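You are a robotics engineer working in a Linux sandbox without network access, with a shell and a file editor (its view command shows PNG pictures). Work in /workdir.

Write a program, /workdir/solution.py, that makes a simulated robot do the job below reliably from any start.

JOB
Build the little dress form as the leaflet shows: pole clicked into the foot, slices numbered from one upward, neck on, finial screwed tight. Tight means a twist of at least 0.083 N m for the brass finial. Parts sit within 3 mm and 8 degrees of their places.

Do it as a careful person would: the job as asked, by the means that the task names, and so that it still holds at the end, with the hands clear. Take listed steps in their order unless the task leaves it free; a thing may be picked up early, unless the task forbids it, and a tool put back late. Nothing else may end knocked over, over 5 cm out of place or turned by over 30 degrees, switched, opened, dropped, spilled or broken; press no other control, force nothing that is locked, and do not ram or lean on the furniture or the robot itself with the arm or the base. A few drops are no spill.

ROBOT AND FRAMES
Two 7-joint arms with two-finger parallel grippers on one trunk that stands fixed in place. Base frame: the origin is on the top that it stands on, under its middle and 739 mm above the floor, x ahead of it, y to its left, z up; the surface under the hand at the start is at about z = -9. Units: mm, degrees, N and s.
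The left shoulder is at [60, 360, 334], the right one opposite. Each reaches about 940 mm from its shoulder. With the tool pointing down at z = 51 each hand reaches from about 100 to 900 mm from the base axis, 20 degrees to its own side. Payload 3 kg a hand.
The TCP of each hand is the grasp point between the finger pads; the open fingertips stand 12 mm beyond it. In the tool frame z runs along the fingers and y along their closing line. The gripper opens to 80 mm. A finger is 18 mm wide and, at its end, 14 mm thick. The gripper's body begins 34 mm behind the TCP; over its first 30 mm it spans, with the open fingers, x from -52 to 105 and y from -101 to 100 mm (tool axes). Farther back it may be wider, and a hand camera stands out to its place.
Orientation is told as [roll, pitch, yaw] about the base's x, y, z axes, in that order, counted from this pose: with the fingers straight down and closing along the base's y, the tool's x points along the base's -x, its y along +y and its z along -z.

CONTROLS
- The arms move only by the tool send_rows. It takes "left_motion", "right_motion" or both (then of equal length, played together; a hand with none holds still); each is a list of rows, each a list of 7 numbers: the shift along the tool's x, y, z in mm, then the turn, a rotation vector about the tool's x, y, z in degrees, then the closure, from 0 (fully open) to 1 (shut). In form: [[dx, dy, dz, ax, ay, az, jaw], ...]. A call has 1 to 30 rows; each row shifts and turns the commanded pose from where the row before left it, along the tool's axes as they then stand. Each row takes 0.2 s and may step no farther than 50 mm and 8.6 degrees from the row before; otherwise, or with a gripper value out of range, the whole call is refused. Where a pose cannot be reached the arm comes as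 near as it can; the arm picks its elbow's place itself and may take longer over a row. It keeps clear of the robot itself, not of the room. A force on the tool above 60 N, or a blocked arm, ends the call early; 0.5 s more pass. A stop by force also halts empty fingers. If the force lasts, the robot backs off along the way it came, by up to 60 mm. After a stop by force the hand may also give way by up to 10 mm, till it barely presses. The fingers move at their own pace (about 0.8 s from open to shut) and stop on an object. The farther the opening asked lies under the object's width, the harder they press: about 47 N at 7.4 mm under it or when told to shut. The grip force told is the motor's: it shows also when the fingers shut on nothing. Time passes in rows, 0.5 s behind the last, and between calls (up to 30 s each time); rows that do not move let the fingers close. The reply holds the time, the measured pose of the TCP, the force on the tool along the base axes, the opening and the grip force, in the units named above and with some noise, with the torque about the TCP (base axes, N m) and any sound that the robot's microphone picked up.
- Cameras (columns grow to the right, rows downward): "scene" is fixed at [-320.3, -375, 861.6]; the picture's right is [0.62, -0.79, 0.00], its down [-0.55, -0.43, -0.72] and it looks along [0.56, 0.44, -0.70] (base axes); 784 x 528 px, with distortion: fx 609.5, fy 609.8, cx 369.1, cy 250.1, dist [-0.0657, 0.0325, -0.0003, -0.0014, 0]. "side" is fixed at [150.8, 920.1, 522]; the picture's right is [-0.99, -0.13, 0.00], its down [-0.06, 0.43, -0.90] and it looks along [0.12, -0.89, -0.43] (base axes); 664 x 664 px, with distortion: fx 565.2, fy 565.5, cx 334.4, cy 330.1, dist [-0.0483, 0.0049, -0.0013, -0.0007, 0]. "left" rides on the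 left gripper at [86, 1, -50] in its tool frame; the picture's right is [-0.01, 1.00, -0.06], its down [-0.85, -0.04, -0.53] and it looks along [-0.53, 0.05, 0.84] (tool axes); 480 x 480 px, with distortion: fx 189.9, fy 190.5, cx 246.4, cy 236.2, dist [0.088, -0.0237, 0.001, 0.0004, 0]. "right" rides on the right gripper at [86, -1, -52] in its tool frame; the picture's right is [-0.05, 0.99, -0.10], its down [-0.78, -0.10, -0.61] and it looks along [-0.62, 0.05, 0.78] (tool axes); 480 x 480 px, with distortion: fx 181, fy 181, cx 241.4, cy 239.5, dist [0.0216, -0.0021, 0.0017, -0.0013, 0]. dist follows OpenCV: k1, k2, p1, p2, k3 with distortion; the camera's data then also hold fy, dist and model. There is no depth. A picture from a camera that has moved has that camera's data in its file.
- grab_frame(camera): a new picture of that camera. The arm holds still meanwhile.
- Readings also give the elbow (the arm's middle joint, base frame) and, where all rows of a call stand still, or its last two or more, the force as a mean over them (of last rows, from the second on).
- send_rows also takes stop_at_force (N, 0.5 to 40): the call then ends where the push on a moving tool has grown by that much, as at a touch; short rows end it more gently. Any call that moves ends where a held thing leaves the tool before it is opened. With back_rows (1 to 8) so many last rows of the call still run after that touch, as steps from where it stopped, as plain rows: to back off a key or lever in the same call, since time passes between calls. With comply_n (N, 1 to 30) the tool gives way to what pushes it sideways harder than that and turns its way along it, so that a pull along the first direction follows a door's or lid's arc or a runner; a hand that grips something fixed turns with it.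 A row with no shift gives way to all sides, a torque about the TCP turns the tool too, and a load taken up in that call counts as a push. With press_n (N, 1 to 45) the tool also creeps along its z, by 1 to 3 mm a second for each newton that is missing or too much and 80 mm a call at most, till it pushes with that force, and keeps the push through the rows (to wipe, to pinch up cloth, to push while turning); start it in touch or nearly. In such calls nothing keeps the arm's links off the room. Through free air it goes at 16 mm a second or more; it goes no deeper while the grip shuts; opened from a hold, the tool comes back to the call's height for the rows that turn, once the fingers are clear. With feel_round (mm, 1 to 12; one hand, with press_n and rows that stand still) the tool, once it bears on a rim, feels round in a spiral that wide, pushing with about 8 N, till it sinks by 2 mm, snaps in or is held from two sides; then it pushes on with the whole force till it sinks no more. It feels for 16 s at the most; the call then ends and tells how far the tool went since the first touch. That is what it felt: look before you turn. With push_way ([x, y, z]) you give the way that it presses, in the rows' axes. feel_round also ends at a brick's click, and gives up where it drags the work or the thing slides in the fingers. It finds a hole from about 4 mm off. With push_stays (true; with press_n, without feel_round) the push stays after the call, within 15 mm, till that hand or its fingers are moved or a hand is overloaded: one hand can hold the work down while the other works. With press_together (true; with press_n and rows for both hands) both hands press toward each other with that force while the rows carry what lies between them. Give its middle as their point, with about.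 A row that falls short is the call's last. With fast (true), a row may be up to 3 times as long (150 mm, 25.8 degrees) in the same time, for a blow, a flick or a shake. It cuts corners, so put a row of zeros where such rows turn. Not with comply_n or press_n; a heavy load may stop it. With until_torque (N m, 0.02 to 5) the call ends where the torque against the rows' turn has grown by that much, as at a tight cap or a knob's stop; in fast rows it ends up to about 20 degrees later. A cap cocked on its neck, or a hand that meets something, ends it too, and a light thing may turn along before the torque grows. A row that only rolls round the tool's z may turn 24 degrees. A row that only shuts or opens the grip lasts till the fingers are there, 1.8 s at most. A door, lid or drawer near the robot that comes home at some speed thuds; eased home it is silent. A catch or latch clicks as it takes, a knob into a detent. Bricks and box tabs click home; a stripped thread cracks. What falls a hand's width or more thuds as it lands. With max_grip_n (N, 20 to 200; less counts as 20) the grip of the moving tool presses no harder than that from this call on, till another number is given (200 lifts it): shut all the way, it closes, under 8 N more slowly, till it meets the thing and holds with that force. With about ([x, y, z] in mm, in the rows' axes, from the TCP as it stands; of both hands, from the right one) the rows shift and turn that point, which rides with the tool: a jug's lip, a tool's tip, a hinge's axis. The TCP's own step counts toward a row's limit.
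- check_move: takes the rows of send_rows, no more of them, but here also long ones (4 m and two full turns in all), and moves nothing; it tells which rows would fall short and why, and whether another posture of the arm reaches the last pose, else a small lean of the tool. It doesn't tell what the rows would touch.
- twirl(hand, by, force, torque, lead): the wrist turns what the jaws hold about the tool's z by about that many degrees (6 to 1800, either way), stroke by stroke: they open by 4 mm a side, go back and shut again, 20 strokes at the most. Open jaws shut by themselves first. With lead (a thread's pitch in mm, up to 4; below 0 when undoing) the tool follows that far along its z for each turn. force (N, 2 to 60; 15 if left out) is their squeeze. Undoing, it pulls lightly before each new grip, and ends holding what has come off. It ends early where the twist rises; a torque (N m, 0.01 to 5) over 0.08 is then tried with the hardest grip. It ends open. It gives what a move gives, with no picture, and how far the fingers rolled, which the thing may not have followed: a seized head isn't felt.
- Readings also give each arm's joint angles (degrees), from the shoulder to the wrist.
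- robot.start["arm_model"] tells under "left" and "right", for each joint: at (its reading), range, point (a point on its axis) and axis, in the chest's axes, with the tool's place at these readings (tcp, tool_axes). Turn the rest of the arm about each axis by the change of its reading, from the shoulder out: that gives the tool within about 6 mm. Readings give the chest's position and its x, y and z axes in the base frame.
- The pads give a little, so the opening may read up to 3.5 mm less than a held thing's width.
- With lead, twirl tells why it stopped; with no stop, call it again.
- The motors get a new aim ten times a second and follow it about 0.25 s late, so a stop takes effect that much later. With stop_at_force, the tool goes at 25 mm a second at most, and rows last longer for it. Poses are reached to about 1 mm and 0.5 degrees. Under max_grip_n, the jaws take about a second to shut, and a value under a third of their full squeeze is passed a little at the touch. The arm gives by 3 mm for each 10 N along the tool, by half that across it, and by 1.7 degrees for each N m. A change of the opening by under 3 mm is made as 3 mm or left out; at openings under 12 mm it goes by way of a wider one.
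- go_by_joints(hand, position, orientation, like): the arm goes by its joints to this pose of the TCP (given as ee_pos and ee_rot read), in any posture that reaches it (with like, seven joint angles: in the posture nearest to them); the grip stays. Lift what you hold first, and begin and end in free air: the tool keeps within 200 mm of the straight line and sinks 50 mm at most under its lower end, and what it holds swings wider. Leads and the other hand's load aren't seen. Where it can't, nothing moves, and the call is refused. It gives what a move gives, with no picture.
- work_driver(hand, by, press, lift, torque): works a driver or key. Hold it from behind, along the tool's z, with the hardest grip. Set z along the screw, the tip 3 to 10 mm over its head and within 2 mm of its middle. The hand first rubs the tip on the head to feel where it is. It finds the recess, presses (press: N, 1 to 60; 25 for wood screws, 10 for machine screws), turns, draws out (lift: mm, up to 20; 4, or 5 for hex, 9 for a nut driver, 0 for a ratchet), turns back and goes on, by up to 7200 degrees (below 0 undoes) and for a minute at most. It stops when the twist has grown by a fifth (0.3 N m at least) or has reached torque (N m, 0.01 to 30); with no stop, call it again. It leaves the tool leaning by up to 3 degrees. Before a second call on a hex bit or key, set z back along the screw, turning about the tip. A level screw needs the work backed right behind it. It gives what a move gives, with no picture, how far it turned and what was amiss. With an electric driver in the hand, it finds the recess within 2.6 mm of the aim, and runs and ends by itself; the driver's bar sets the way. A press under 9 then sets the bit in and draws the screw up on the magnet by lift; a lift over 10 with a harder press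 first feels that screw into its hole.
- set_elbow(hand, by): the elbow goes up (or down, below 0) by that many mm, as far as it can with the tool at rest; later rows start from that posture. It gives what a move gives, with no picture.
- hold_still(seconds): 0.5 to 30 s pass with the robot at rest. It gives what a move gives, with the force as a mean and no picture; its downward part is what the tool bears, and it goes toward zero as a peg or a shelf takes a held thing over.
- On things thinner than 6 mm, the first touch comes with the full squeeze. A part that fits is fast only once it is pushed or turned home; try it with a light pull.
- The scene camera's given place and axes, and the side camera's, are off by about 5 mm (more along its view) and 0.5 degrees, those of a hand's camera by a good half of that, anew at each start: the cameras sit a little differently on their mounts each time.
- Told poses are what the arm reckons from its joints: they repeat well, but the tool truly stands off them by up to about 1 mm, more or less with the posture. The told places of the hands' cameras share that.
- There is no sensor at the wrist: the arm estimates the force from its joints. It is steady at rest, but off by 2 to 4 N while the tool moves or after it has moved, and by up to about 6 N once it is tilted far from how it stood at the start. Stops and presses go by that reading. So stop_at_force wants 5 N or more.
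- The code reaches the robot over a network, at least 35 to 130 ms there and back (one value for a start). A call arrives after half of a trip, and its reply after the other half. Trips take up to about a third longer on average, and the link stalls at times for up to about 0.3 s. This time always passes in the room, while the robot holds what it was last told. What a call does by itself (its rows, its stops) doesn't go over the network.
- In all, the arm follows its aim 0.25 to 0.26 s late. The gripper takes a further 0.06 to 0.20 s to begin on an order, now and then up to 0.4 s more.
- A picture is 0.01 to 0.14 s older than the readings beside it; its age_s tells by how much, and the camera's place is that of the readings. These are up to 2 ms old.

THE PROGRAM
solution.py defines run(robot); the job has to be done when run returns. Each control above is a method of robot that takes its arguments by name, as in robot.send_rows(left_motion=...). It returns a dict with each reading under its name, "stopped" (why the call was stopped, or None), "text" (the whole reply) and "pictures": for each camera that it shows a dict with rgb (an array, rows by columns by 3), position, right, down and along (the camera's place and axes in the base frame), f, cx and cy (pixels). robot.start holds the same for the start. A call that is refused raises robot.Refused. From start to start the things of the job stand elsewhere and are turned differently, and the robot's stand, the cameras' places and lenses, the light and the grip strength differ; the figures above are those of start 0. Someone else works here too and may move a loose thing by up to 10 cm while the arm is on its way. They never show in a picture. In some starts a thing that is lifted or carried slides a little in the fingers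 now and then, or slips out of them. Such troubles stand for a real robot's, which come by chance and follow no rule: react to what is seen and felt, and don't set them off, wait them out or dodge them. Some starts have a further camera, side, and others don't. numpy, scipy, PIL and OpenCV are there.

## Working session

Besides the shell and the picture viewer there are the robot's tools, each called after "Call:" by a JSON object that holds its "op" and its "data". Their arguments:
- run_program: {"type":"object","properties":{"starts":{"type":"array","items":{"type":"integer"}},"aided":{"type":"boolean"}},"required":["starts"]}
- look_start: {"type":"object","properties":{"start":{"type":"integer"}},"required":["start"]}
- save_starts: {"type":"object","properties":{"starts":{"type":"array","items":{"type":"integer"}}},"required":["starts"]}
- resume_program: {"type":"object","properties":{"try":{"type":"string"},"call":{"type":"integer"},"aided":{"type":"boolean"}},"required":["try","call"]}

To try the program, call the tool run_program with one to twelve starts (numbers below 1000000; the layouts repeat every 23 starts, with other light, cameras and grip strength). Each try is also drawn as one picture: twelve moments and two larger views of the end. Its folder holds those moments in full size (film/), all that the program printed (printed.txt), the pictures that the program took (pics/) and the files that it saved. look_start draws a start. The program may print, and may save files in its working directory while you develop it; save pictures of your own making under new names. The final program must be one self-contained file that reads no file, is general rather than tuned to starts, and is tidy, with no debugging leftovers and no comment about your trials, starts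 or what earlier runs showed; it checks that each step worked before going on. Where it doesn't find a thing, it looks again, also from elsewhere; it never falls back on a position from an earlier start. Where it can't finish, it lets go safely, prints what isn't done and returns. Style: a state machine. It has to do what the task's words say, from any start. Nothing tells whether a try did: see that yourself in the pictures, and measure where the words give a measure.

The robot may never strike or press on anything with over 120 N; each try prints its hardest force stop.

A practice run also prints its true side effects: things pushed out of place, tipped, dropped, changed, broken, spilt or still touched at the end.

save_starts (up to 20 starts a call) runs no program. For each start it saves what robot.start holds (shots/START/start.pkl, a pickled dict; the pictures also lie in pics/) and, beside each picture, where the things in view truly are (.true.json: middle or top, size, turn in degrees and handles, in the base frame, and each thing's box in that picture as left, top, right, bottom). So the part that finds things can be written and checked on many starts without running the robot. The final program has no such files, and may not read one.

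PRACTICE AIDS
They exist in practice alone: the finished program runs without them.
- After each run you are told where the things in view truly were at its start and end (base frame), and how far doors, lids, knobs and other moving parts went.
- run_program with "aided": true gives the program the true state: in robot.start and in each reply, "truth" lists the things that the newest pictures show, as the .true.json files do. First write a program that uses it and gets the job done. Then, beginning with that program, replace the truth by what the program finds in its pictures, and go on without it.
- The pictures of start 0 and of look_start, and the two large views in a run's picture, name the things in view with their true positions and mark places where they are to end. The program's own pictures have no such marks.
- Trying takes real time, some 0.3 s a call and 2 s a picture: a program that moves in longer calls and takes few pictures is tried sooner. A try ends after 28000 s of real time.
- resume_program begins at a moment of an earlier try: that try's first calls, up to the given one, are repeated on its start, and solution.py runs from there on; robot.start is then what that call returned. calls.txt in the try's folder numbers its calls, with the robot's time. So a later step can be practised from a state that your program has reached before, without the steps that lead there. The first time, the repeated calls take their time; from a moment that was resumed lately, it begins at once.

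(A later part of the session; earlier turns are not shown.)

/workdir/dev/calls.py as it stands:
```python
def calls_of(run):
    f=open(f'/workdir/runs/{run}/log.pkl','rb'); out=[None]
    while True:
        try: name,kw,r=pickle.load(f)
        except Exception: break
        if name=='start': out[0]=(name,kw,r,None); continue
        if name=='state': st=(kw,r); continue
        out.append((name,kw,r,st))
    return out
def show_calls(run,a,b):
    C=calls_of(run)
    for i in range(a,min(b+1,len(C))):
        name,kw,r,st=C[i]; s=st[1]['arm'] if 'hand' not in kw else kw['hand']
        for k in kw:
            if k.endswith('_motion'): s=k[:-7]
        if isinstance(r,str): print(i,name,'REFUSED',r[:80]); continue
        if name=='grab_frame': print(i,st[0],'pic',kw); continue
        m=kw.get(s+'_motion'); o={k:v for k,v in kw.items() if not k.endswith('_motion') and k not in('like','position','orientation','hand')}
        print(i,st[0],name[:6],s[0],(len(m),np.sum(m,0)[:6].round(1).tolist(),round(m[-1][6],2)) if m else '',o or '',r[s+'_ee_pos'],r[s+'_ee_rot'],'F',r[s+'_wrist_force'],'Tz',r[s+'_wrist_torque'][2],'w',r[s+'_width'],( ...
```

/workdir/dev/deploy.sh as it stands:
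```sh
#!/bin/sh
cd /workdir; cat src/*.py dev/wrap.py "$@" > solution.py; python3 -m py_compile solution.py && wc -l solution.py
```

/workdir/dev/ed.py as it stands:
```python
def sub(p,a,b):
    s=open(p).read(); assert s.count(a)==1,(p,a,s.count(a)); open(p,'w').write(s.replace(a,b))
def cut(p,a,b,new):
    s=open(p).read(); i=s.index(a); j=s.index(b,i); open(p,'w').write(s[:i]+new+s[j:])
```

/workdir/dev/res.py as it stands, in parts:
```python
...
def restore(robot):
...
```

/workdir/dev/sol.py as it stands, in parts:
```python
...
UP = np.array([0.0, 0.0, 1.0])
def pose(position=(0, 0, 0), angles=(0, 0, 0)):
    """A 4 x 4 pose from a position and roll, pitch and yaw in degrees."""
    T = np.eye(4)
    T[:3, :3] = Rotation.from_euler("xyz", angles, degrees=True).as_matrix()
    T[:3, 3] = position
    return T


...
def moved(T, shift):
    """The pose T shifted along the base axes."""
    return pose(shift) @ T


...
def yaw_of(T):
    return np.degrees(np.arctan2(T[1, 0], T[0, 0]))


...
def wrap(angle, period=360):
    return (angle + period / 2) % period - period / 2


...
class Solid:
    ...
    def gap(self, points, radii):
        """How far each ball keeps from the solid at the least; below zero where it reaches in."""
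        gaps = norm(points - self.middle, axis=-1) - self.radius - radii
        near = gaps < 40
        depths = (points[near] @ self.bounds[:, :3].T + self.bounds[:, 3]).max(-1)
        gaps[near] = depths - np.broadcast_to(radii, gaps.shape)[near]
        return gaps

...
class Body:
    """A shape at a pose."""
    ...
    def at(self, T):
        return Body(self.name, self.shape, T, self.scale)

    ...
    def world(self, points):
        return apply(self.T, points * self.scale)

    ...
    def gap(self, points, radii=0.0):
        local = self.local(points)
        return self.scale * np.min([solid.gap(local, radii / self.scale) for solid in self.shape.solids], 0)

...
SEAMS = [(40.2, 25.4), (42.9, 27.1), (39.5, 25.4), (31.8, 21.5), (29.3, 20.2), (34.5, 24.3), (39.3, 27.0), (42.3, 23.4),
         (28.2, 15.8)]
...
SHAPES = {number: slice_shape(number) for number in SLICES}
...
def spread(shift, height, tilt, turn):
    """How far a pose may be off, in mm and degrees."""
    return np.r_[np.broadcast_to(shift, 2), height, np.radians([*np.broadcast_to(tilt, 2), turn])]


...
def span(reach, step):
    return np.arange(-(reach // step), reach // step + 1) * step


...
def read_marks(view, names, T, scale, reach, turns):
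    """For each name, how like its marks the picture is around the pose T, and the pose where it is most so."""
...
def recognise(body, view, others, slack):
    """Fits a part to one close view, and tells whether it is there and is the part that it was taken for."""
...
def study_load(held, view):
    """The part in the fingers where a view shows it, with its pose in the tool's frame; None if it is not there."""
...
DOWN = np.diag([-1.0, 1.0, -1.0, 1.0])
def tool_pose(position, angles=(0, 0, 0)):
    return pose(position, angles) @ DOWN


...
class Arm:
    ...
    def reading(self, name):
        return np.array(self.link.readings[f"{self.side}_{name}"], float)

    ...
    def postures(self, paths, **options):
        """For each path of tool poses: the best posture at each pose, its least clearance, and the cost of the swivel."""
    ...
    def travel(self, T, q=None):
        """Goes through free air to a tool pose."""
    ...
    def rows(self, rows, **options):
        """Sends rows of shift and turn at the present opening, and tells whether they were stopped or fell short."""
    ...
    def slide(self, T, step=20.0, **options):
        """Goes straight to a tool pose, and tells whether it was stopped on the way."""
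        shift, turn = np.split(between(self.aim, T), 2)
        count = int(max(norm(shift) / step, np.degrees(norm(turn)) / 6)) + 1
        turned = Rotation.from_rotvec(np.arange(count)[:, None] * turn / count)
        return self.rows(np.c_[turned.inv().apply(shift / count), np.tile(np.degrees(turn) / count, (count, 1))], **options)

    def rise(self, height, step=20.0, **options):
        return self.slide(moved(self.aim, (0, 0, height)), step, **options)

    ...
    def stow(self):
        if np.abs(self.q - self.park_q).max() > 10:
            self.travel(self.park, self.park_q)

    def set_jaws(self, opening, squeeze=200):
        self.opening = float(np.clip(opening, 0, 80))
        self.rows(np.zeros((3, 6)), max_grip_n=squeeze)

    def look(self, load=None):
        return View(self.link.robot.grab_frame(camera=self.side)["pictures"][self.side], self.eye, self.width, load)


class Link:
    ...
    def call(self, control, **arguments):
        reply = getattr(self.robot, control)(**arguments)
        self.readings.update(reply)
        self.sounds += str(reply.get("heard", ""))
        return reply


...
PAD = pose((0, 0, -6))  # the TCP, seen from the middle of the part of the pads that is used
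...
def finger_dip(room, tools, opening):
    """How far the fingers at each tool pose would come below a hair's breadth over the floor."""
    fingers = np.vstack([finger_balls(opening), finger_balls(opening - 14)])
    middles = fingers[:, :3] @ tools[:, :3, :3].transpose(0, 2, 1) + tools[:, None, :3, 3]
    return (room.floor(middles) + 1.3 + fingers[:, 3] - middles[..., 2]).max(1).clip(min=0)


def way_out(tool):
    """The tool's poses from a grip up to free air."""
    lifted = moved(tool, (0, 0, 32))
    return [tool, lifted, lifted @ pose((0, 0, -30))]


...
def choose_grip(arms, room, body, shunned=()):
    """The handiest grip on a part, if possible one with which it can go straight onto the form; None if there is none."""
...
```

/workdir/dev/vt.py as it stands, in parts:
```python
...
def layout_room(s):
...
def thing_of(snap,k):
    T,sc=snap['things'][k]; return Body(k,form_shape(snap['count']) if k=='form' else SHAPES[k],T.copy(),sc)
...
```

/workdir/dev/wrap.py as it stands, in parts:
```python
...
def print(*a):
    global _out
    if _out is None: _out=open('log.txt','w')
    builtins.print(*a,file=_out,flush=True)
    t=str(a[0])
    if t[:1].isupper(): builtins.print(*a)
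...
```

```bash
cd /workdir && grep -v -E "reads|recognise|!" runs/023_start4/log.txt | sed -E 's/ +/ /g' | cut -c1-150
```

```text
 h -1 sq 20 pitch 0 shift 0 roll 0: z 41.1 dz 0.2 Fz -0.1 w 41.5 g 0.1 -> w 41.5 g 0.0
 h -1 sq 200 pitch 0 shift 0 roll 0: z 42.7 dz 0.0 Fz 0.1 w 41.5 g 0.1 -> w 41.5 g 0.1
 h 2 sq 20 pitch 0 shift 0 roll 0: z 42.7 dz 0.0 Fz 0.9 w 39.7 g 0.1 -> w 39.7 g 0.0
 h 2 sq 200 pitch 0 shift 0 roll 0: z 42.3 dz -0.1 Fz 0.7 w 40.7 g 0.1 -> w 40.7 g 0.0
 h 4 sq 20 pitch 0 shift 0 roll 0: z 40.8 dz -0.8 Fz -0.1 w 39.8 g 0.1 -> w 39.8 g 0.0
 h 4 sq 200 pitch 0 shift 0 roll 0: z 40.8 dz 0.2 Fz 0.5 w 39.8 g 0.1 -> w 39.8 g 0.0
 h 6 sq 20 pitch 0 shift 0 roll 0: z 40.3 dz 0.2 Fz 0.0 w 39.8 g 0.0 -> w 39.8 g 0.0
 h 6 sq 200 pitch 0 shift 0 roll 0: z 39.1 dz 0.1 Fz -0.7 w 38.8 g 0.1 -> w 38.8 g 0.1
 h 8 sq 20 pitch 0 shift 0 roll 0: z 41.1 dz -0.7 Fz -0.3 w 38.6 g 0.1 -> w 38.6 g 0.0
 h 8 sq 200 pitch 0 shift 0 roll 0: z 38.6 dz 0.0 Fz 0.0 w 37.6 g 0.1 -> w 37.6 g 0.1
 h 10 sq 20 pitch 0 shift 0 roll 0: z 37.4 dz -1.0 Fz 0.9 w 36.7 g 0.1 -> w 36.7 g 0.0
 h 10 sq 200 pitch 0 shift 0 roll 0: z 37.7 dz -0.5 Fz -1.0 w 36.7 g 0.0 -> w 36.7 g 0.1
 h 12 sq 20 pitch 0 shift 0 roll 0: z 37.6 dz 0.1 Fz 1.5 w 36.7 g 0.0 -> w 36.7 g 0.0
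 h 12 sq 200 pitch 0 shift 0 roll 0: z 36.5 dz 0.0 Fz 0.4 w 35.8 g 0.1 -> w 35.8 g 0.0
 h 2 sq 20 pitch 18 shift 12 roll 0: z 18.0 dz 0.0 Fz 2.5 w 47.8 g 16.3 -> w 47.8 g 15.9
 h 2 sq 200 pitch 18 shift 12 roll 0: z 17.2 dz 0.3 Fz 1.5 w 46.9 g 57.2 -> w 46.9 g 57.5
 h 6 sq 20 pitch 18 shift 12 roll 0: z 22.4 dz -0.5 Fz 1.1 w 45.8 g 17.3 -> w 45.8 g 17.1
 h 2 sq 20 pitch 0 shift 12 roll 0: z 34.9 dz -0.9 Fz -0.4 w 41.6 g 0.0 -> w 41.6 g 0.1
 h 2 sq 20 pitch 0 shift -12 roll 0: z 15.6 dz -0.1 Fz 0.4 w 48.2 g 17.0 -> w 48.2 g 16.8
Traceback (most recent call last):
 File "solution.py", line 1836, in run
 for a in ((2,20,18,12),(2,200,18,12),(6,20,18,12),(2,20,0,12),(2,20,0,-12),(2,20,36),(7,20,36),(1,20,0,0,8)): trial(*a)
 ~~~~~^^^^
 File "solution.py", line 1825, in trial
 arm.travel(way_out(tool())[-1])
 ~~~~~~~~~~^^^^^^^^^^^^^^^^^^^^^
 File "solution.py", line 1148, in travel
 raise Trouble(f"no room for the {self.side} arm")
<run_path>.Trouble: no room for the right arm
```

```bash
cd /workdir && cat > dev/exp.py <<'E'
def run(robot):
  try:
    b=restore(robot); spy=b.link.robot; room=b.room; body=room.things[3]
    g=choose_grip(b.arms,room,body); arm=b.arm=g.arm; arm.other.stow(); side=180*(g.pads[1,1]<0)
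    def trial(h,squeeze,pitch=0,shift=0,under=9,carry=None,drag=None):
        arm.set_jaws(64); n=body.name; full=2*SEAMS[n-1][1]*body.scale
        def tool():
            T=body.T@tool_pose((shift,0,5),(0,0,side))@pose(angles=(0,pitch,0))@PAD
            if drag is not None: T=tool_pose(T[:3,3],(0,0,yaw_of(T@DOWN)))
            return moved(T,(finger_dip(room,T[None],52)[0]-1.3+h)*UP)
        q,gaps,_=arm.postures([way_out(tool())],opening=64)
        if gaps[0]<3: print('   no room',h,pitch,shift,gaps); return
        arm.travel(way_out(tool())[-1],q[0,-1])
        v=arm.look(); body.T=read_marks(v,[n],body.T,body.scale,20,span(30,5))[n][1]; recognise(body,v,[],spread(2,.1,.1,3))
        down,lifted,free=way_out(tool()); arm.slide(lifted)
        arm.slide(down,5,stop_at_force=6); z=arm.T[2,3]
        arm.set_jaws(full-under-h/2,squeeze); o=f"{n} h {h} sq {squeeze} pitch {pitch} shift {shift} under {under}: z {z:.1f} dz {arm.T[2,3]-z:.1f} Fz {arm.reading('wrist_force')[2]} w {arm.width} g {arm.reading('finger_force')}"
        if drag is not None:
            arm.slide(moved(arm.aim,drag),6); body.T=pose([*(body.T[:3,3]+drag)[:2],room.board[2,3]],(0,0,yaw_of(body.T))); print('  ',o,'dragged',arm.reading('wrist_force'))
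        else:
          rest=arm.T; arm.slide(moved(rest,14*UP),4); b.link.call('hold_still',seconds=1); print('  ',o,'-> w',arm.width,'g',arm.reading('finger_force'))
          if carry is not None:
            arm.rise(50); arm.held=room.things.pop(n).at(inv(rest)@body.T); rest=carry@inv(arm.held.T); arm.travel(moved(rest,50*UP)); body.T=carry; arm.held=None; room.things[n]=body
          if arm.reading('finger_force')<8: arm.set_jaws(64)
          else: arm.slide(moved(rest,UP),4,stop_at_force=6)
        arm.set_jaws(64); arm.rise(40)
    trial(2,20,0,-12,carry=pose([360,130,room.board[2,3]],(0,0,yaw_of(body.T))))
    for a in ((2,20),(2,200),(2,20,0,0,60),(2,200,0,0,20),(6,20),(10,20),(2,20,0,5),(2,20,0,9),(2,20,0,16),(2,200,0,12,20),(2,20,18,0),(2,20,-18,0)): trial(*a)
    body=room.things[8]; side=180*(body.T[0,0]<0); ax=body.T[:3,1]*[1,1,0]
    trial(1.5,20,under=1,drag=100*ax*np.sign(ax[1]))
    for a in ((1,20),(1,20,0,6),(1,20,0,12),(1,20,0,18),(1,20,0,24),(1,20,0,30),(0,20,18,12),(0,20,18,-12),(0,20,36,12)): trial(*a)
  except Exception: print(traceback.format_exc())
E
dev/deploy.sh dev/res.py dev/exp.py
```

```text
1847 solution.py
```

Call:
{"op": "resume_program", "data": {"try": "021_start4", "call": 121}}

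```text
start 4: the program ran to its end; ended at 307 s after 96 calls; force stops 0; side effects: none; picture: runs/024_start4/film.png
truly, at the start (base frame, mm): iron foot middle [334.0, 4.0, 29.0], turned -179.0 degrees; number one slice middle [432.0, -175.0, 9.0], turned -126.0 degrees; number two slice middle [226.0, 159.0, 8.0], turned -115.0 degrees; number three slice middle [453.0, -27.0, 9.0], turned 0.0 degrees; number four slice middle [370.0, 208.0, 9.0], turned -149.0 degrees; number five slice middle [472.0, 140.0, 9.0], turned 155.0 degrees; number six slice middle [244.0, -215.0, 9.0], turned 46.0 degrees; number seven slice middle [261.0, -89.0, 9.0], turned 80.0 degrees; number eight slice middle [415.0, -340.0, 9.0], turned 48.0 degrees; wooden neck middle [290.0, 296.0, 10.0], turned 41.0 degrees; flat pole middle [445.0, -113.0, 89.0], turned 85.0 degrees; brass finial middle [247.0, 325.0, 14.0], turned -128.0 degrees; leaflet middle [638.0, -47.0, 129.0], turned -94.0 degrees; blue work board middle [364.0, -4.0, 11.0], turned -95.0 degrees; orange t-shirt middle [374.0, 519.0, 27.0], its own corners (two of the hem, then the upper outer ends) [[384.0, 483.0, 3.0], [390.0, 510.0, -2.0], [463.0, 569.0, -3.0], [270.0, 499.0, -2.0]], the middle of its top edge [359.0, 563.0, -2.0], 21% lying open
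truly, at the end (base frame, mm): iron foot middle [334.0, 4.0, 29.0], turned -179.0 degrees; number one slice middle [334.0, 5.0, 63.0], turned 179.0 degrees; number two slice middle [335.0, 4.0, 78.0], turned 180.0 degrees; number three slice middle [361.0, 130.0, 9.0], turned 0.0 degrees; number four slice middle [370.0, 208.0, 9.0], turned -149.0 degrees; number five slice middle [472.0, 140.0, 9.0], turned 155.0 degrees; number six slice middle [244.0, -215.0, 9.0], turned 46.0 degrees; number seven slice middle [260.0, -89.0, 9.0], turned 80.0 degrees; number eight slice middle [402.0, -328.0, 9.0], turned 49.0 degrees; wooden neck middle [290.0, 297.0, 10.0], turned 41.0 degrees; flat pole middle [334.0, 4.0, 119.0], turned 180.0 degrees; brass finial middle [247.0, 325.0, 14.0], turned -129.0 degrees; blue work board middle [364.0, -3.0, 11.0], turned -95.0 degrees; leaflet middle [638.0, -47.0, 129.0], turned -94.0 degrees
```

```bash
cd /workdir && grep -v -E "reads|recognise|!" runs/024_start4/log.txt | sed -E 's/ +/ /g' | cut -c1-150
```

```text
 3 h 2 sq 20 pitch 0 shift -12 under 9: z 14.9 dz 0.2 Fz 1.4 w 48.2 g 16.9 -> w 48.2 g 17.4
 no room 2 0 0 [-1.06]
 no room 2 0 0 [-1.06]
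 no room 2 0 0 [-1.06]
 no room 2 0 0 [-1.06]
 no room 6 0 0 [-3.54]
 no room 10 0 0 [-2.17]
 no room 2 0 5 [-0.31]
 no room 2 0 9 [0.62]
 no room 2 0 16 [2.65]
 no room 2 0 12 [1.34]
 no room 2 18 0 [-1.93]
 3 h 2 sq 20 pitch -18 shift 0 under 9: z 17.4 dz 0.1 Fz 1.4 w 47.9 g 16.2 -> w 47.9 g 16.0
 8 h 1.5 sq 20 pitch 0 shift 0 under 1: z 14.9 dz 0.0 Fz 2.1 w 45.1 g 2.5 dragged [-0.9 -1.9 3.6]
 no room 1 0 0 [-99.]
 no room 1 0 6 [-99.]
 8 h 1 sq 20 pitch 0 shift 12 under 9: z 25.4 dz -0.4 Fz -0.3 w 36.6 g 0.0 -> w 36.6 g 0.1
 8 h 1 sq 20 pitch 0 shift 18 under 9: z 29.0 dz -0.1 Fz 0.2 w 36.6 g 0.1 -> w 36.6 g 0.1
 8 h 1 sq 20 pitch 0 shift 24 under 9: z 14.3 dz -0.2 Fz -0.3 w 37.0 g 0.0 -> w 37.0 g 0.0
 8 h 1 sq 20 pitch 0 shift 30 under 9: z 14.5 dz -0.3 Fz 1.1 w 37.2 g 0.1 -> w 37.2 g 0.2
 no room 0 18 12 [2.9]
 no room 0 18 -12 [2.89]
 no room 0 36 12 [2.9]
```

```bash
cd /workdir && grep -E "!" runs/024_start4/log.txt | cut -c1-200; sed -i "s/f=open(f'\/workdir\/runs\/{run}\/log.pkl','rb'); out=\[None\]/f=open(f'\/workdir\/runs\/{run}\/log.pkl','rb'); out=[None]; st=('?',dict(arm='right',count=0))/" dev/calls.py; ./py <<'E'
C=calls_of('024_start4')
k=[i for i in range(1,len(C)) if C[i][0]=='send_rows' and len(list(C[i][1].values())[0])==17][0]
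show_calls('024_start4',k-2,k+2); print(C[k][2]['text'][:300])
link,room,L,R,T=layout_room(4)
snap=calls_of('021_start4')[122][3][1]; room.things={k:thing_of(snap,k) for k in snap['things'] if not isinstance(k,tuple) and k!=3}
for x,y,yaw in product((300,340,380),(-260,-220,-180),(0,45,90,135)):
    T0=pose([x,y,1.5],(0,0,yaw)); b=Body(3,SHAPES[3],T0)
    g=[round(a.postures([way_out(T0@tool_pose((s,0,8),(0,0,side))@PAD) for s in (-12,12,24)],opening=64)[1].min()) for a in (L,R) for side in (0,180)]
    sp=min(o.gap(b.world(b.shape.outline)).min() for o in room.things.values())
    if max(g)>=4 and sp>10: print(x,y,yaw,g,round(sp))
E
```

```text
   ! 134 send_rows ['stopped in row 9 (right hand): the force on the tool changed by as much as was asked; the ']
   ! 166 send_rows ['stopped in row 4 (right hand): the held thing left the tool; the commanded pose is now the']
   ! 175 send_rows ['stopped in row 6 (right hand): the force on the tool changed by as much as was asked; the ']
   ! 186 send_rows ['stopped in row 6 (right hand): the force on the tool changed by as much as was asked; the ']
43 ? send_r r (7, [0.0, 0.0, 32.0, 0.0, 0.0, -0.0], 0.2) {'stop_at_force': 6} [414.6, -339.8, 14.9] [-0.2, 0.0, 48.0] F [-1.2, 0.0, 1.9] Tz -0.06 w 63.8   t 230.7
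44 ? send_r r (3, [0.0, 0.0, 0.0, 0.0, 0.0, 0.0], 0.44) {'max_grip_n': 20} [414.6, -339.7, 14.9] [-0.2, 0.0, 48.0] F [-1.2, 0.0, 2.1] Tz -0.06 w 45.1   t 233.1
45 ? send_r r (17, [1.0, 99.6, 0.0, 0.0, 0.0, -0.0], 0.44)  [400.6, -328.2, 19.9] [-0.9, -0.5, 47.5] F [-0.9, -1.9, 3.6] Tz -0.3 w 42.6 stopped in row 4 (right hand):  t 234.8
46 ? send_r r (3, [0.0, 0.0, 0.0, 0.0, 0.0, 0.0], 0.2) {'max_grip_n': 200} [400.3, -328.3, 19.9] [-0.8, -0.4, 47.6] F [-0.2, -0.7, 0.1] Tz -0.3 w 63.6   t 236.7
47 ? send_r r (3, [-0.3, -0.6, -40.0, 0.0, -0.0, 0.0], 0.2)  [400.4, -328.1, 58.9] [-0.8, -0.4, 47.6] F [-2.2, -0.8, -0.6] Tz -0.28 w 63.6   t 237.9
clock: 234.8
left_ee_pos: [480.0, 350.1, 450.0]
left_ee_rot: [0.1, 0.1, 0.1]
left_wrist_force: [0.1, 0.9, -0.7]
left_wrist_torque: [-0.07, -0.07, 0.12]
left_width: 80.0
left_finger_force: 0.1
left_joint angles: [0.1, -25.3, 1.0, 127.1, 0.3, 78.3, 1.1]
left_elbow: [-0.1, 359.1, 655.1]
right_ee_pos: [
340 -260 0 [4, 4, -99, -99] 40
340 -260 45 [4, 4, -99, -99] 40
340 -260 90 [4, 4, -99, -99] 40
340 -260 135 [4, 4, -99, -99] 40
340 -220 0 [4, 4, -99, -99] 27
340 -220 45 [4, 4, -99, -99] 34
340 -220 90 [4, 4, 4, -99] 40
340 -220 135 [4, 4, 4, 4] 29
340 -180 0 [4, 4, 4, 4] 29
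340 -180 45 [4, 4, 4, 4] 31
340 -180 90 [4, 4, 4, 4] 40
340 -180 135 [4, 4, 4, 4] 38
380 -260 45 [4, 4, 4, -43] 33
380 -260 90 [4, 4, 4, 4] 21
380 -260 135 [4, 4, 4, 4] 18
380 -220 0 [4, 4, 4, 4] 40
380 -220 45 [4, 4, 4, 4] 42
380 -220 90 [4, 4, 4, 4] 40
380 -220 135 [4, 4, 4, 4] 44
380 -180 0 [4, 4, 4, 4] 33
380 -180 45 [4, 4, 4, 4] 26
380 -180 90 [4, 4, 4, 4] 32
380 -180 135 [4, 4, 4, 4] 40
```

```bash
cd /workdir && python3 - <<'E'
exec(open('dev/ed.py').read())
p='dev/exp.py'
sub(p,"carry=pose([360,130,room.board[2,3]],(0,0,yaw_of(body.T))))","carry=pose([378,-215,room.board[2,3]],(0,0,yaw_of(body.T))))")
sub(p,"    trial(2,20,0,-12,carry","    home=body.T.copy()\n    trial(2,20,0,-12,carry")
sub(p,"    body=room.things[8];","    trial(2,20,0,-12,carry=home)\n    body=room.things[8];")
sub(p,"arm.slide(moved(arm.aim,drag),6); body.T=pose([*(body.T[:3,3]+drag)[:2],room.board[2,3]],(0,0,yaw_of(body.T)));","""goal=arm.aim@pose(angles=(0,0,30)); print('   turn stopped',arm.slide(goal)); goal=moved(goal,drag); n_=0
            while arm.slide(goal,6) and n_<8: n_+=1; print('   stopped',arm.reading('ee_pos'),arm.width)
            body.T=pose([*(body.T[:3,3]+drag)[:2],room.board[2,3]],(0,0,yaw_of(body.T)-30)); print('   expect',body.T[:3,3],yaw_of(body.T));""")
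sub(p,"ax=body.T[:3,1]*[1,1,0]","ax=(body.T@pose(angles=(0,0,-30)))[:3,1]*[1,1,0]")
sub(p,"trial(1.5,20,under=1,drag=100*","trial(1.5,200,under=-3,drag=125*")
sub(p,"        down,lifted,free=way_out(tool());","        if n==8: print('   seen',body.T[:3,3],yaw_of(body.T))\n        down,lifted,free=way_out(tool());")
E
dev/deploy.sh dev/res.py dev/exp.py
```

```text
1852 solution.py
```

Call:
{"op": "resume_program", "data": {"try": "021_start4", "call": 121}}

```text
start 4: the program ran to its end; ended at 490 s after 228 calls; force stops 1, the hardest at 60 N; side effects: none; picture: runs/025_start4/film.png
truly, at the start (base frame, mm): iron foot middle [334.0, 4.0, 29.0], turned -179.0 degrees; number one slice middle [432.0, -175.0, 9.0], turned -126.0 degrees; number two slice middle [226.0, 159.0, 8.0], turned -115.0 degrees; number three slice middle [453.0, -27.0, 9.0], turned 0.0 degrees; number four slice middle [370.0, 208.0, 9.0], turned -149.0 degrees; number five slice middle [472.0, 140.0, 9.0], turned 155.0 degrees; number six slice middle [244.0, -215.0, 9.0], turned 46.0 degrees; number seven slice middle [261.0, -89.0, 9.0], turned 80.0 degrees; number eight slice middle [415.0, -340.0, 9.0], turned 48.0 degrees; wooden neck middle [290.0, 296.0, 10.0], turned 41.0 degrees; flat pole middle [445.0, -113.0, 89.0], turned 85.0 degrees; brass finial middle [247.0, 325.0, 14.0], turned -128.0 degrees; leaflet middle [638.0, -47.0, 129.0], turned -94.0 degrees; blue work board middle [364.0, -4.0, 11.0], turned -95.0 degrees; orange t-shirt middle [374.0, 519.0, 27.0], its own corners (two of the hem, then the upper outer ends) [[384.0, 483.0, 3.0], [390.0, 510.0, -2.0], [463.0, 569.0, -3.0], [270.0, 499.0, -2.0]], the middle of its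 top edge [359.0, 563.0, -2.0], 21% lying open
truly, at the end (base frame, mm): iron foot middle [334.0, 4.0, 29.0], turned -179.0 degrees; number one slice middle [335.0, 5.0, 63.0], turned 179.0 degrees; number two slice middle [335.0, 4.0, 78.0], turned 177.0 degrees; number three slice middle [454.0, -27.0, 9.0], turned 0.0 degrees; number four slice middle [370.0, 208.0, 9.0], turned -149.0 degrees; number five slice middle [472.0, 140.0, 9.0], turned 155.0 degrees; number six slice middle [244.0, -215.0, 9.0], turned 46.0 degrees; number seven slice middle [261.0, -89.0, 9.0], turned 80.0 degrees; number eight slice middle [364.0, -226.0, 9.0], turned 19.0 degrees; wooden neck middle [290.0, 296.0, 10.0], turned 41.0 degrees; flat pole middle [334.0, 4.0, 119.0], turned 180.0 degrees; brass finial middle [247.0, 325.0, 14.0], turned -129.0 degrees; blue work board middle [364.0, -3.0, 11.0], turned -95.0 degrees; leaflet middle [638.0, -47.0, 129.0], turned -94.0 degrees
```

```bash
cd /workdir && grep -v -E "reads|recognise|!" runs/025_start4/log.txt | sed -E 's/ +/ /g' | cut -c1-150
```

```text
 3 h 2 sq 20 pitch 0 shift -12 under 9: z 15.5 dz 0.2 Fz 1.0 w 48.2 g 17.0 -> w 48.2 g 16.7
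 3 h 2 sq 20 pitch 0 shift 0 under 9: z 15.9 dz 0.0 Fz 1.5 w 48.2 g 17.3 -> w 48.2 g 17.3
 3 h 2 sq 200 pitch 0 shift 0 under 9: z 15.3 dz 1.7 Fz 7.9 w 46.8 g 58.0 -> w 40.1 g 0.0
 3 h 2 sq 20 pitch 0 shift 0 under 60: z 15.2 dz 0.3 Fz -0.4 w 48.5 g 16.3 -> w 48.5 g 16.5
 3 h 2 sq 200 pitch 0 shift 0 under 20: z 15.6 dz 1.1 Fz 3.7 w 46.6 g 59.3 -> w 29.5 g 0.0
 3 h 6 sq 20 pitch 0 shift 0 under 9: z 19.3 dz -0.2 Fz 2.0 w 46.6 g 17.0 -> w 46.6 g 16.1
 3 h 10 sq 20 pitch 0 shift 0 under 9: z 23.5 dz 0.0 Fz 0.9 w 44.4 g 17.4 -> w 44.4 g 17.5
 3 h 2 sq 20 pitch 0 shift 5 under 9: z 15.8 dz -0.1 Fz 0.9 w 48.4 g 16.1 -> w 48.2 g 17.7
 3 h 2 sq 20 pitch 0 shift 9 under 9: z 15.6 dz 0.1 Fz 2.1 w 48.4 g 17.6 -> w 48.4 g 17.2
 3 h 2 sq 20 pitch 0 shift 16 under 9: z 15.1 dz 0.0 Fz 1.6 w 48.4 g 16.5 -> w 48.4 g 16.7
 3 h 2 sq 200 pitch 0 shift 12 under 20: z 15.4 dz 1.2 Fz 3.8 w 47.0 g 60.1 -> w 29.4 g 0.1
 no room 2 18 0 [-99.]
 3 h 2 sq 20 pitch -18 shift 0 under 9: z 17.6 dz 0.0 Fz 2.0 w 47.9 g 15.3 -> w 47.9 g 15.4
 3 h 2 sq 20 pitch 0 shift -12 under 9: z 15.8 dz 0.0 Fz 1.8 w 48.2 g 16.0 -> w 48.2 g 16.1
 seen [ 415.07 -338.41 2.25] 47.86338117645674
 turn stopped False
 expect [ 375.97 -220.76 1.65] 17.86338117645674
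 8 h 1.5 sq 200 pitch 0 shift 0 under -3: z 15.3 dz 0.0 Fz 0.9 w 49.2 g 0.0 dragged [ 0.6 -0.9 1.5]
 seen [ 378.12 -222.12 1.65] 16.727267477928898
 8 h 1 sq 20 pitch 0 shift 0 under 9: z 14.5 dz 0.9 Fz 4.2 w 44.6 g 17.1 -> w 36.8 g 0.1
 seen [ 377.89 -222.21 1.63] 16.426427768945256
 8 h 1 sq 20 pitch 0 shift 6 under 9: z 14.3 dz 2.3 Fz 6.1 w 43.8 g 16.9 -> w 35.9 g 0.1
 seen [ 377.41 -221.76 1.64] 16.092585990058147
 8 h 1 sq 20 pitch 0 shift 12 under 9: z 14.2 dz 1.2 Fz 4.5 w 44.3 g 16.7 -> w 37.0 g 0.1
 seen [ 376.63 -221.47 1.65] 16.16645793662301
 8 h 1 sq 20 pitch 0 shift 18 under 9: z 15.0 dz 0.2 Fz 3.1 w 44.0 g 17.0 -> w 38.2 g 0.0
 seen [ 376.19 -221.48 1.65] 16.125460530581645
 8 h 1 sq 20 pitch 0 shift 24 under 9: z 14.2 dz 2.0 Fz 5.7 w 41.0 g 16.4 -> w 35.4 g 0.2
 seen [ 373.47 -222.47 1.68] 16.042284501941232
 8 h 1 sq 20 pitch 0 shift 30 under 9: z 14.5 dz -0.2 Fz 0.3 w 35.5 g 0.1 -> w 35.5 g 0.0
 no room 0 18 12 [2.93]
 no room 0 18 -12 [2.93]
 no room 0 36 12 [2.93]
```

```bash
cd /workdir && grep -n "^fetch 8" runs/021_start2/log.txt | head -1; N=$(grep "^fetch 8" runs/021_start2/log.txt | head -1 | awk '{print $4}'); ./py 021_start2 $N FETCH < dev/mkresume.py; cat > dev/exp.py <<'E'
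def run(robot):
  try:
    b=restore(robot); spy=b.link.robot; room=b.room; body=room.things[8]
    arm=b.arm=b.arms[0]; arm.other.stow()
    def trial(h,squeeze,under=9,wedge=0,drag=None):
        arm.set_jaws(64); n=body.name; full=2*SEAMS[n-1][1]*body.scale
        def tool(side):
            T=body.T@tool_pose((0,0,5),(0,0,side))@PAD
            if drag is not None: T=tool_pose([*T[:2,3],room.board[2,3]+13.3],(0,0,yaw_of(T@DOWN)))
            return moved(T,(finger_dip(room,T[None],52)[0]-1.3+h)*UP)
        q,gaps,_=arm.postures([way_out(tool(s)) for s in (0,180)],opening=64); k=gaps.argmax(); side=180*k
        if gaps[k]<2: print('   no room',h,gaps); return
        arm.travel(way_out(tool(side))[-1],q[k,-1])
        v=arm.look(); body.T=read_marks(v,[n],body.T,body.scale,20,span(30,5))[n][1]; recognise(body,v,[],spread(2,.1,.1,3))
        down,lifted,free=way_out(tool(side)); arm.slide(lifted)
        if wedge:
            arm.set_jaws(full-under,squeeze); w0=arm.width; arm.slide(down,3); z=down[2,3]
        else:
            arm.slide(down,5,stop_at_force=6); z=arm.T[2,3]; arm.set_jaws(full-under,squeeze); w0=0
        o=f"h {h} sq {squeeze} asked {full-under:.1f} wedge {wedge} {w0}: z {z:.1f} dz {arm.T[2,3]-z:.1f} Fz {arm.reading('wrist_force')[2]} w {arm.width} g {arm.reading('finger_force')}"
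        if drag is not None:
            d=np.r_[drag-body.T[:2,3],0]; turn=wrap(np.degrees(np.arctan2(d[1],d[0]))-90-yaw_of(body.T),180)
            goal=arm.aim@pose(angles=(0,0,-turn)); s1=arm.slide(goal); s2=arm.slide(moved(goal,d),6)
            body.T=pose([*drag,room.board[2,3]],(0,0,yaw_of(body.T)+turn)); print('   dragged',turn,s1,s2)
        else:
          rest=arm.T; s=arm.slide(moved(rest,14*UP),3); b.link.call('hold_still',seconds=1); o+=f" -> {s} w {arm.width} g {arm.reading('finger_force')}"
          s=arm.rows([[0,0,-20,0,0,0],[20,0,0,0,0,0],[-20,20,0,0,0,8],[0,-20,0,0,0,-8],[0,0,20,0,0,0]]*2); b.link.call('hold_still',seconds=5)
          H=study_load(body.at(inv(rest)@body.T),arm.look())
          print('  ',o,'-> shaken',s,'w',arm.width,'g',arm.reading('finger_force'),H and (DOWN@H.T)[:3,3])
          if arm.reading('finger_force')<1: arm.set_jaws(64)
          else: arm.slide(moved(rest,5*UP),4,stop_at_force=6)
        arm.set_jaws(64); arm.rise(40)
    trial(1.5,200,under=-3,drag=np.array([335,-260.]))
    for a in ((1,20,9),(1,20,2),(1,20,3),(1,20,4),(1,200,2),(1,200,3),(1,200,4),(1,200,2,1),(1,200,3,1),(1,200,4,1),(1,20,3,1),(1,20,6),(7,200,10,1)): trial(*a)
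  except Exception: print(traceback.format_exc())
E
dev/deploy.sh dev/res.py dev/exp.py
```

```text
208:fetch 8 call 346 pic 97 t 598.6
snapshot of fetch count 8 first call of it: 347
1850 solution.py
```

```bash
cd /workdir && ls && wc -l src/*.py && cat dev/exp.py
```

```text
__pycache__
dev
pics
py
runs
shots
solution.py
src
start0
tr.py
   16 src/00_head.py
  177 src/10_geometry.py
   84 src/20_shapes.py
  226 src/30_views.py
  327 src/35_finding.py
  115 src/40_kinematics.py
  284 src/50_room.py
  190 src/55_grips.py
  317 src/60_job.py
 1736 total
def run(robot):
  try:
    b=restore(robot); spy=b.link.robot; room=b.room; body=room.things[8]
    arm=b.arm=b.arms[0]; arm.other.stow()
    def trial(h,squeeze,under=9,wedge=0,drag=None):
        arm.set_jaws(64); n=body.name; full=2*SEAMS[n-1][1]*body.scale
        def tool(side):
            T=body.T@tool_pose((0,0,5),(0,0,side))@PAD
            if drag is not None: T=tool_pose([*T[:2,3],room.board[2,3]+13.3],(0,0,yaw_of(T@DOWN)))
            return moved(T,(finger_dip(room,T[None],52)[0]-1.3+h)*UP)
        q,gaps,_=arm.postures([way_out(tool(s)) for s in (0,180)],opening=64); k=gaps.argmax(); side=180*k
        if gaps[k]<2: print('   no room',h,gaps); return
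        arm.travel(way_out(tool(side))[-1],q[k,-1])
        v=arm.look(); body.T=read_marks(v,[n],body.T,body.scale,20,span(30,5))[n][1]; recognise(body,v,[],spread(2,.1,.1,3))
        down,lifted,free=way_out(tool(side)); arm.slide(lifted)
        if wedge:
            arm.set_jaws(full-under,squeeze); w0=arm.width; arm.slide(down,3); z=down[2,3]
        else:
            arm.slide(down,5,stop_at_force=6); z=arm.T[2,3]; arm.set_jaws(full-under,squeeze); w0=0
        o=f"h {h} sq {squeeze} asked {full-under:.1f} wedge {wedge} {w0}: z {z:.1f} dz {arm.T[2,3]-z:.1f} Fz {arm.reading('wrist_force')[2]} w {arm.width} g {arm.reading('finger_force')}"
        if drag is not None:
            d=np.r_[drag-body.T[:2,3],0]; turn=wrap(np.degrees(np.arctan2(d[1],d[0]))-90-yaw_of(body.T),180)
            goal=arm.aim@pose(angles=(0,0,-turn)); s1=arm.slide(goal); s2=arm.slide(moved(goal,d),6)
            body.T=pose([*drag,room.board[2,3]],(0,0,yaw_of(body.T)+turn)); print('   dragged',turn,s1,s2)
        else:
          rest=arm.T; s=arm.slide(moved(rest,14*UP),3); b.link.call('hold_still',seconds=1); o+=f" -> {s} w {arm.width} g {arm.reading('finger_force')}"
          s=arm.rows([[0,0,-20,0,0,0],[20,0,0,0,0,0],[-20,20,0,0,0,8],[0,-20,0,0,0,-8],[0,0,20,0,0,0]]*2); b.link.call('hold_still',seconds=5)
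          H=study_load(body.at(inv(rest)@body.T),arm.look())
          print('  ',o,'-> shaken',s,'w',arm.width,'g',arm.reading('finger_force'),H and (DOWN@H.T)[:3,3])
          if arm.reading('finger_force')<1: arm.set_jaws(64)
          else: arm.slide(moved(rest,5*UP),4,stop_at_force=6)
        arm.set_jaws(64); arm.rise(40)
    trial(1.5,200,under=-3,drag=np.array([335,-260.]))
    for a in ((1,20,9),(1,20,2),(1,20,3),(1,20,4),(1,200,2),(1,200,3),(1,200,4),(1,200,2,1),(1,200,3,1),(1,200,4,1),(1,20,3,1),(1,20,6),(7,200,10,1)): trial(*a)
  except Exception: print(traceback.format_exc())
```

Call:
{"op": "resume_program", "data": {"try": "021_start2", "call": 346}}

```text
start 2: the program ran to its end; ended at 617 s after 14 calls; force stops 0; side effects: none; picture: runs/026_start2/film.png
truly, at the start (base frame, mm): iron foot middle [395.0, -51.0, 26.0], turned -1.0 degrees; number one slice middle [218.0, -55.0, 7.0], turned 89.0 degrees; number two slice middle [348.0, -250.0, 7.0], turned 47.0 degrees; number three slice middle [245.0, 48.0, 7.0], turned -88.0 degrees; number four slice middle [372.0, 233.0, 7.0], turned -45.0 degrees; number five slice middle [445.0, 140.0, 7.0], turned -41.0 degrees; number six slice middle [365.0, 68.0, 7.0], turned 138.0 degrees; number seven slice middle [219.0, -235.0, 7.0], turned -5.0 degrees; number eight slice middle [337.0, -414.0, 4.0], turned -107.0 degrees; wooden neck middle [439.0, 258.0, 8.0], turned 28.0 degrees; flat pole middle [423.0, -167.0, 86.0], turned -88.0 degrees; brass finial middle [479.0, 221.0, 13.0], turned 104.0 degrees; leaflet middle [615.0, -129.0, 126.0], turned -98.0 degrees; orange t-shirt middle [359.0, 440.0, 24.0], its own corners (two of the hem, then the upper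 outer ends) [[370.0, 405.0, 0.0], [375.0, 431.0, -5.0], [448.0, 491.0, -5.0], [256.0, 418.0, -5.0]], the middle of its top edge [344.0, 484.0, -5.0], 21% lying open; blue work board middle [341.0, -60.0, 8.0], turned -93.0 degrees
truly, at the end (base frame, mm): iron foot middle [396.0, -51.0, 26.0], turned -1.0 degrees; number one slice middle [395.0, -51.0, 61.0], turned -1.0 degrees; number two slice middle [396.0, -51.0, 75.0], turned -4.0 degrees; number three slice middle [396.0, -52.0, 90.0], turned 1.0 degrees; number four slice middle [396.0, -51.0, 105.0], turned 1.0 degrees; number five slice middle [395.0, -51.0, 120.0], turned 0.0 degrees; number six slice middle [395.0, -51.0, 135.0], turned 180.0 degrees; number seven slice middle [395.0, -51.0, 150.0], turned 0.0 degrees; number eight slice middle [337.0, -414.0, 4.0], turned -107.0 degrees; wooden neck middle [439.0, 258.0, 8.0], turned 28.0 degrees; flat pole middle [396.0, -51.0, 116.0], turned 0.0 degrees; brass finial middle [479.0, 221.0, 13.0], turned 104.0 degrees; blue work board middle [341.0, -60.0, 8.0], turned -93.0 degrees; leaflet middle [615.0, -129.0, 126.0], turned -98.0 degrees
```

```bash
cd /workdir && grep -v -E "reads|recognise|!" runs/026_start2/log.txt | cut -c1-300; cat runs/026_start2/printed.txt | tail -20
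```

```text
   no room 1.5 [-99. -99.]
   no room 1 [-99. -99.]
   no room 1 [-99. -99.]
   no room 1 [-99. -99.]
   no room 1 [-99. -99.]
   no room 1 [-99. -99.]
   no room 1 [-99. -99.]
   no room 1 [-99. -99.]
   no room 1 [-99. -99.]
   no room 1 [-99. -99.]
   no room 1 [-99. -99.]
   no room 1 [-99. -99.]
   no room 1 [-99. -99.]
   no room 7 [-99. -99.]
```

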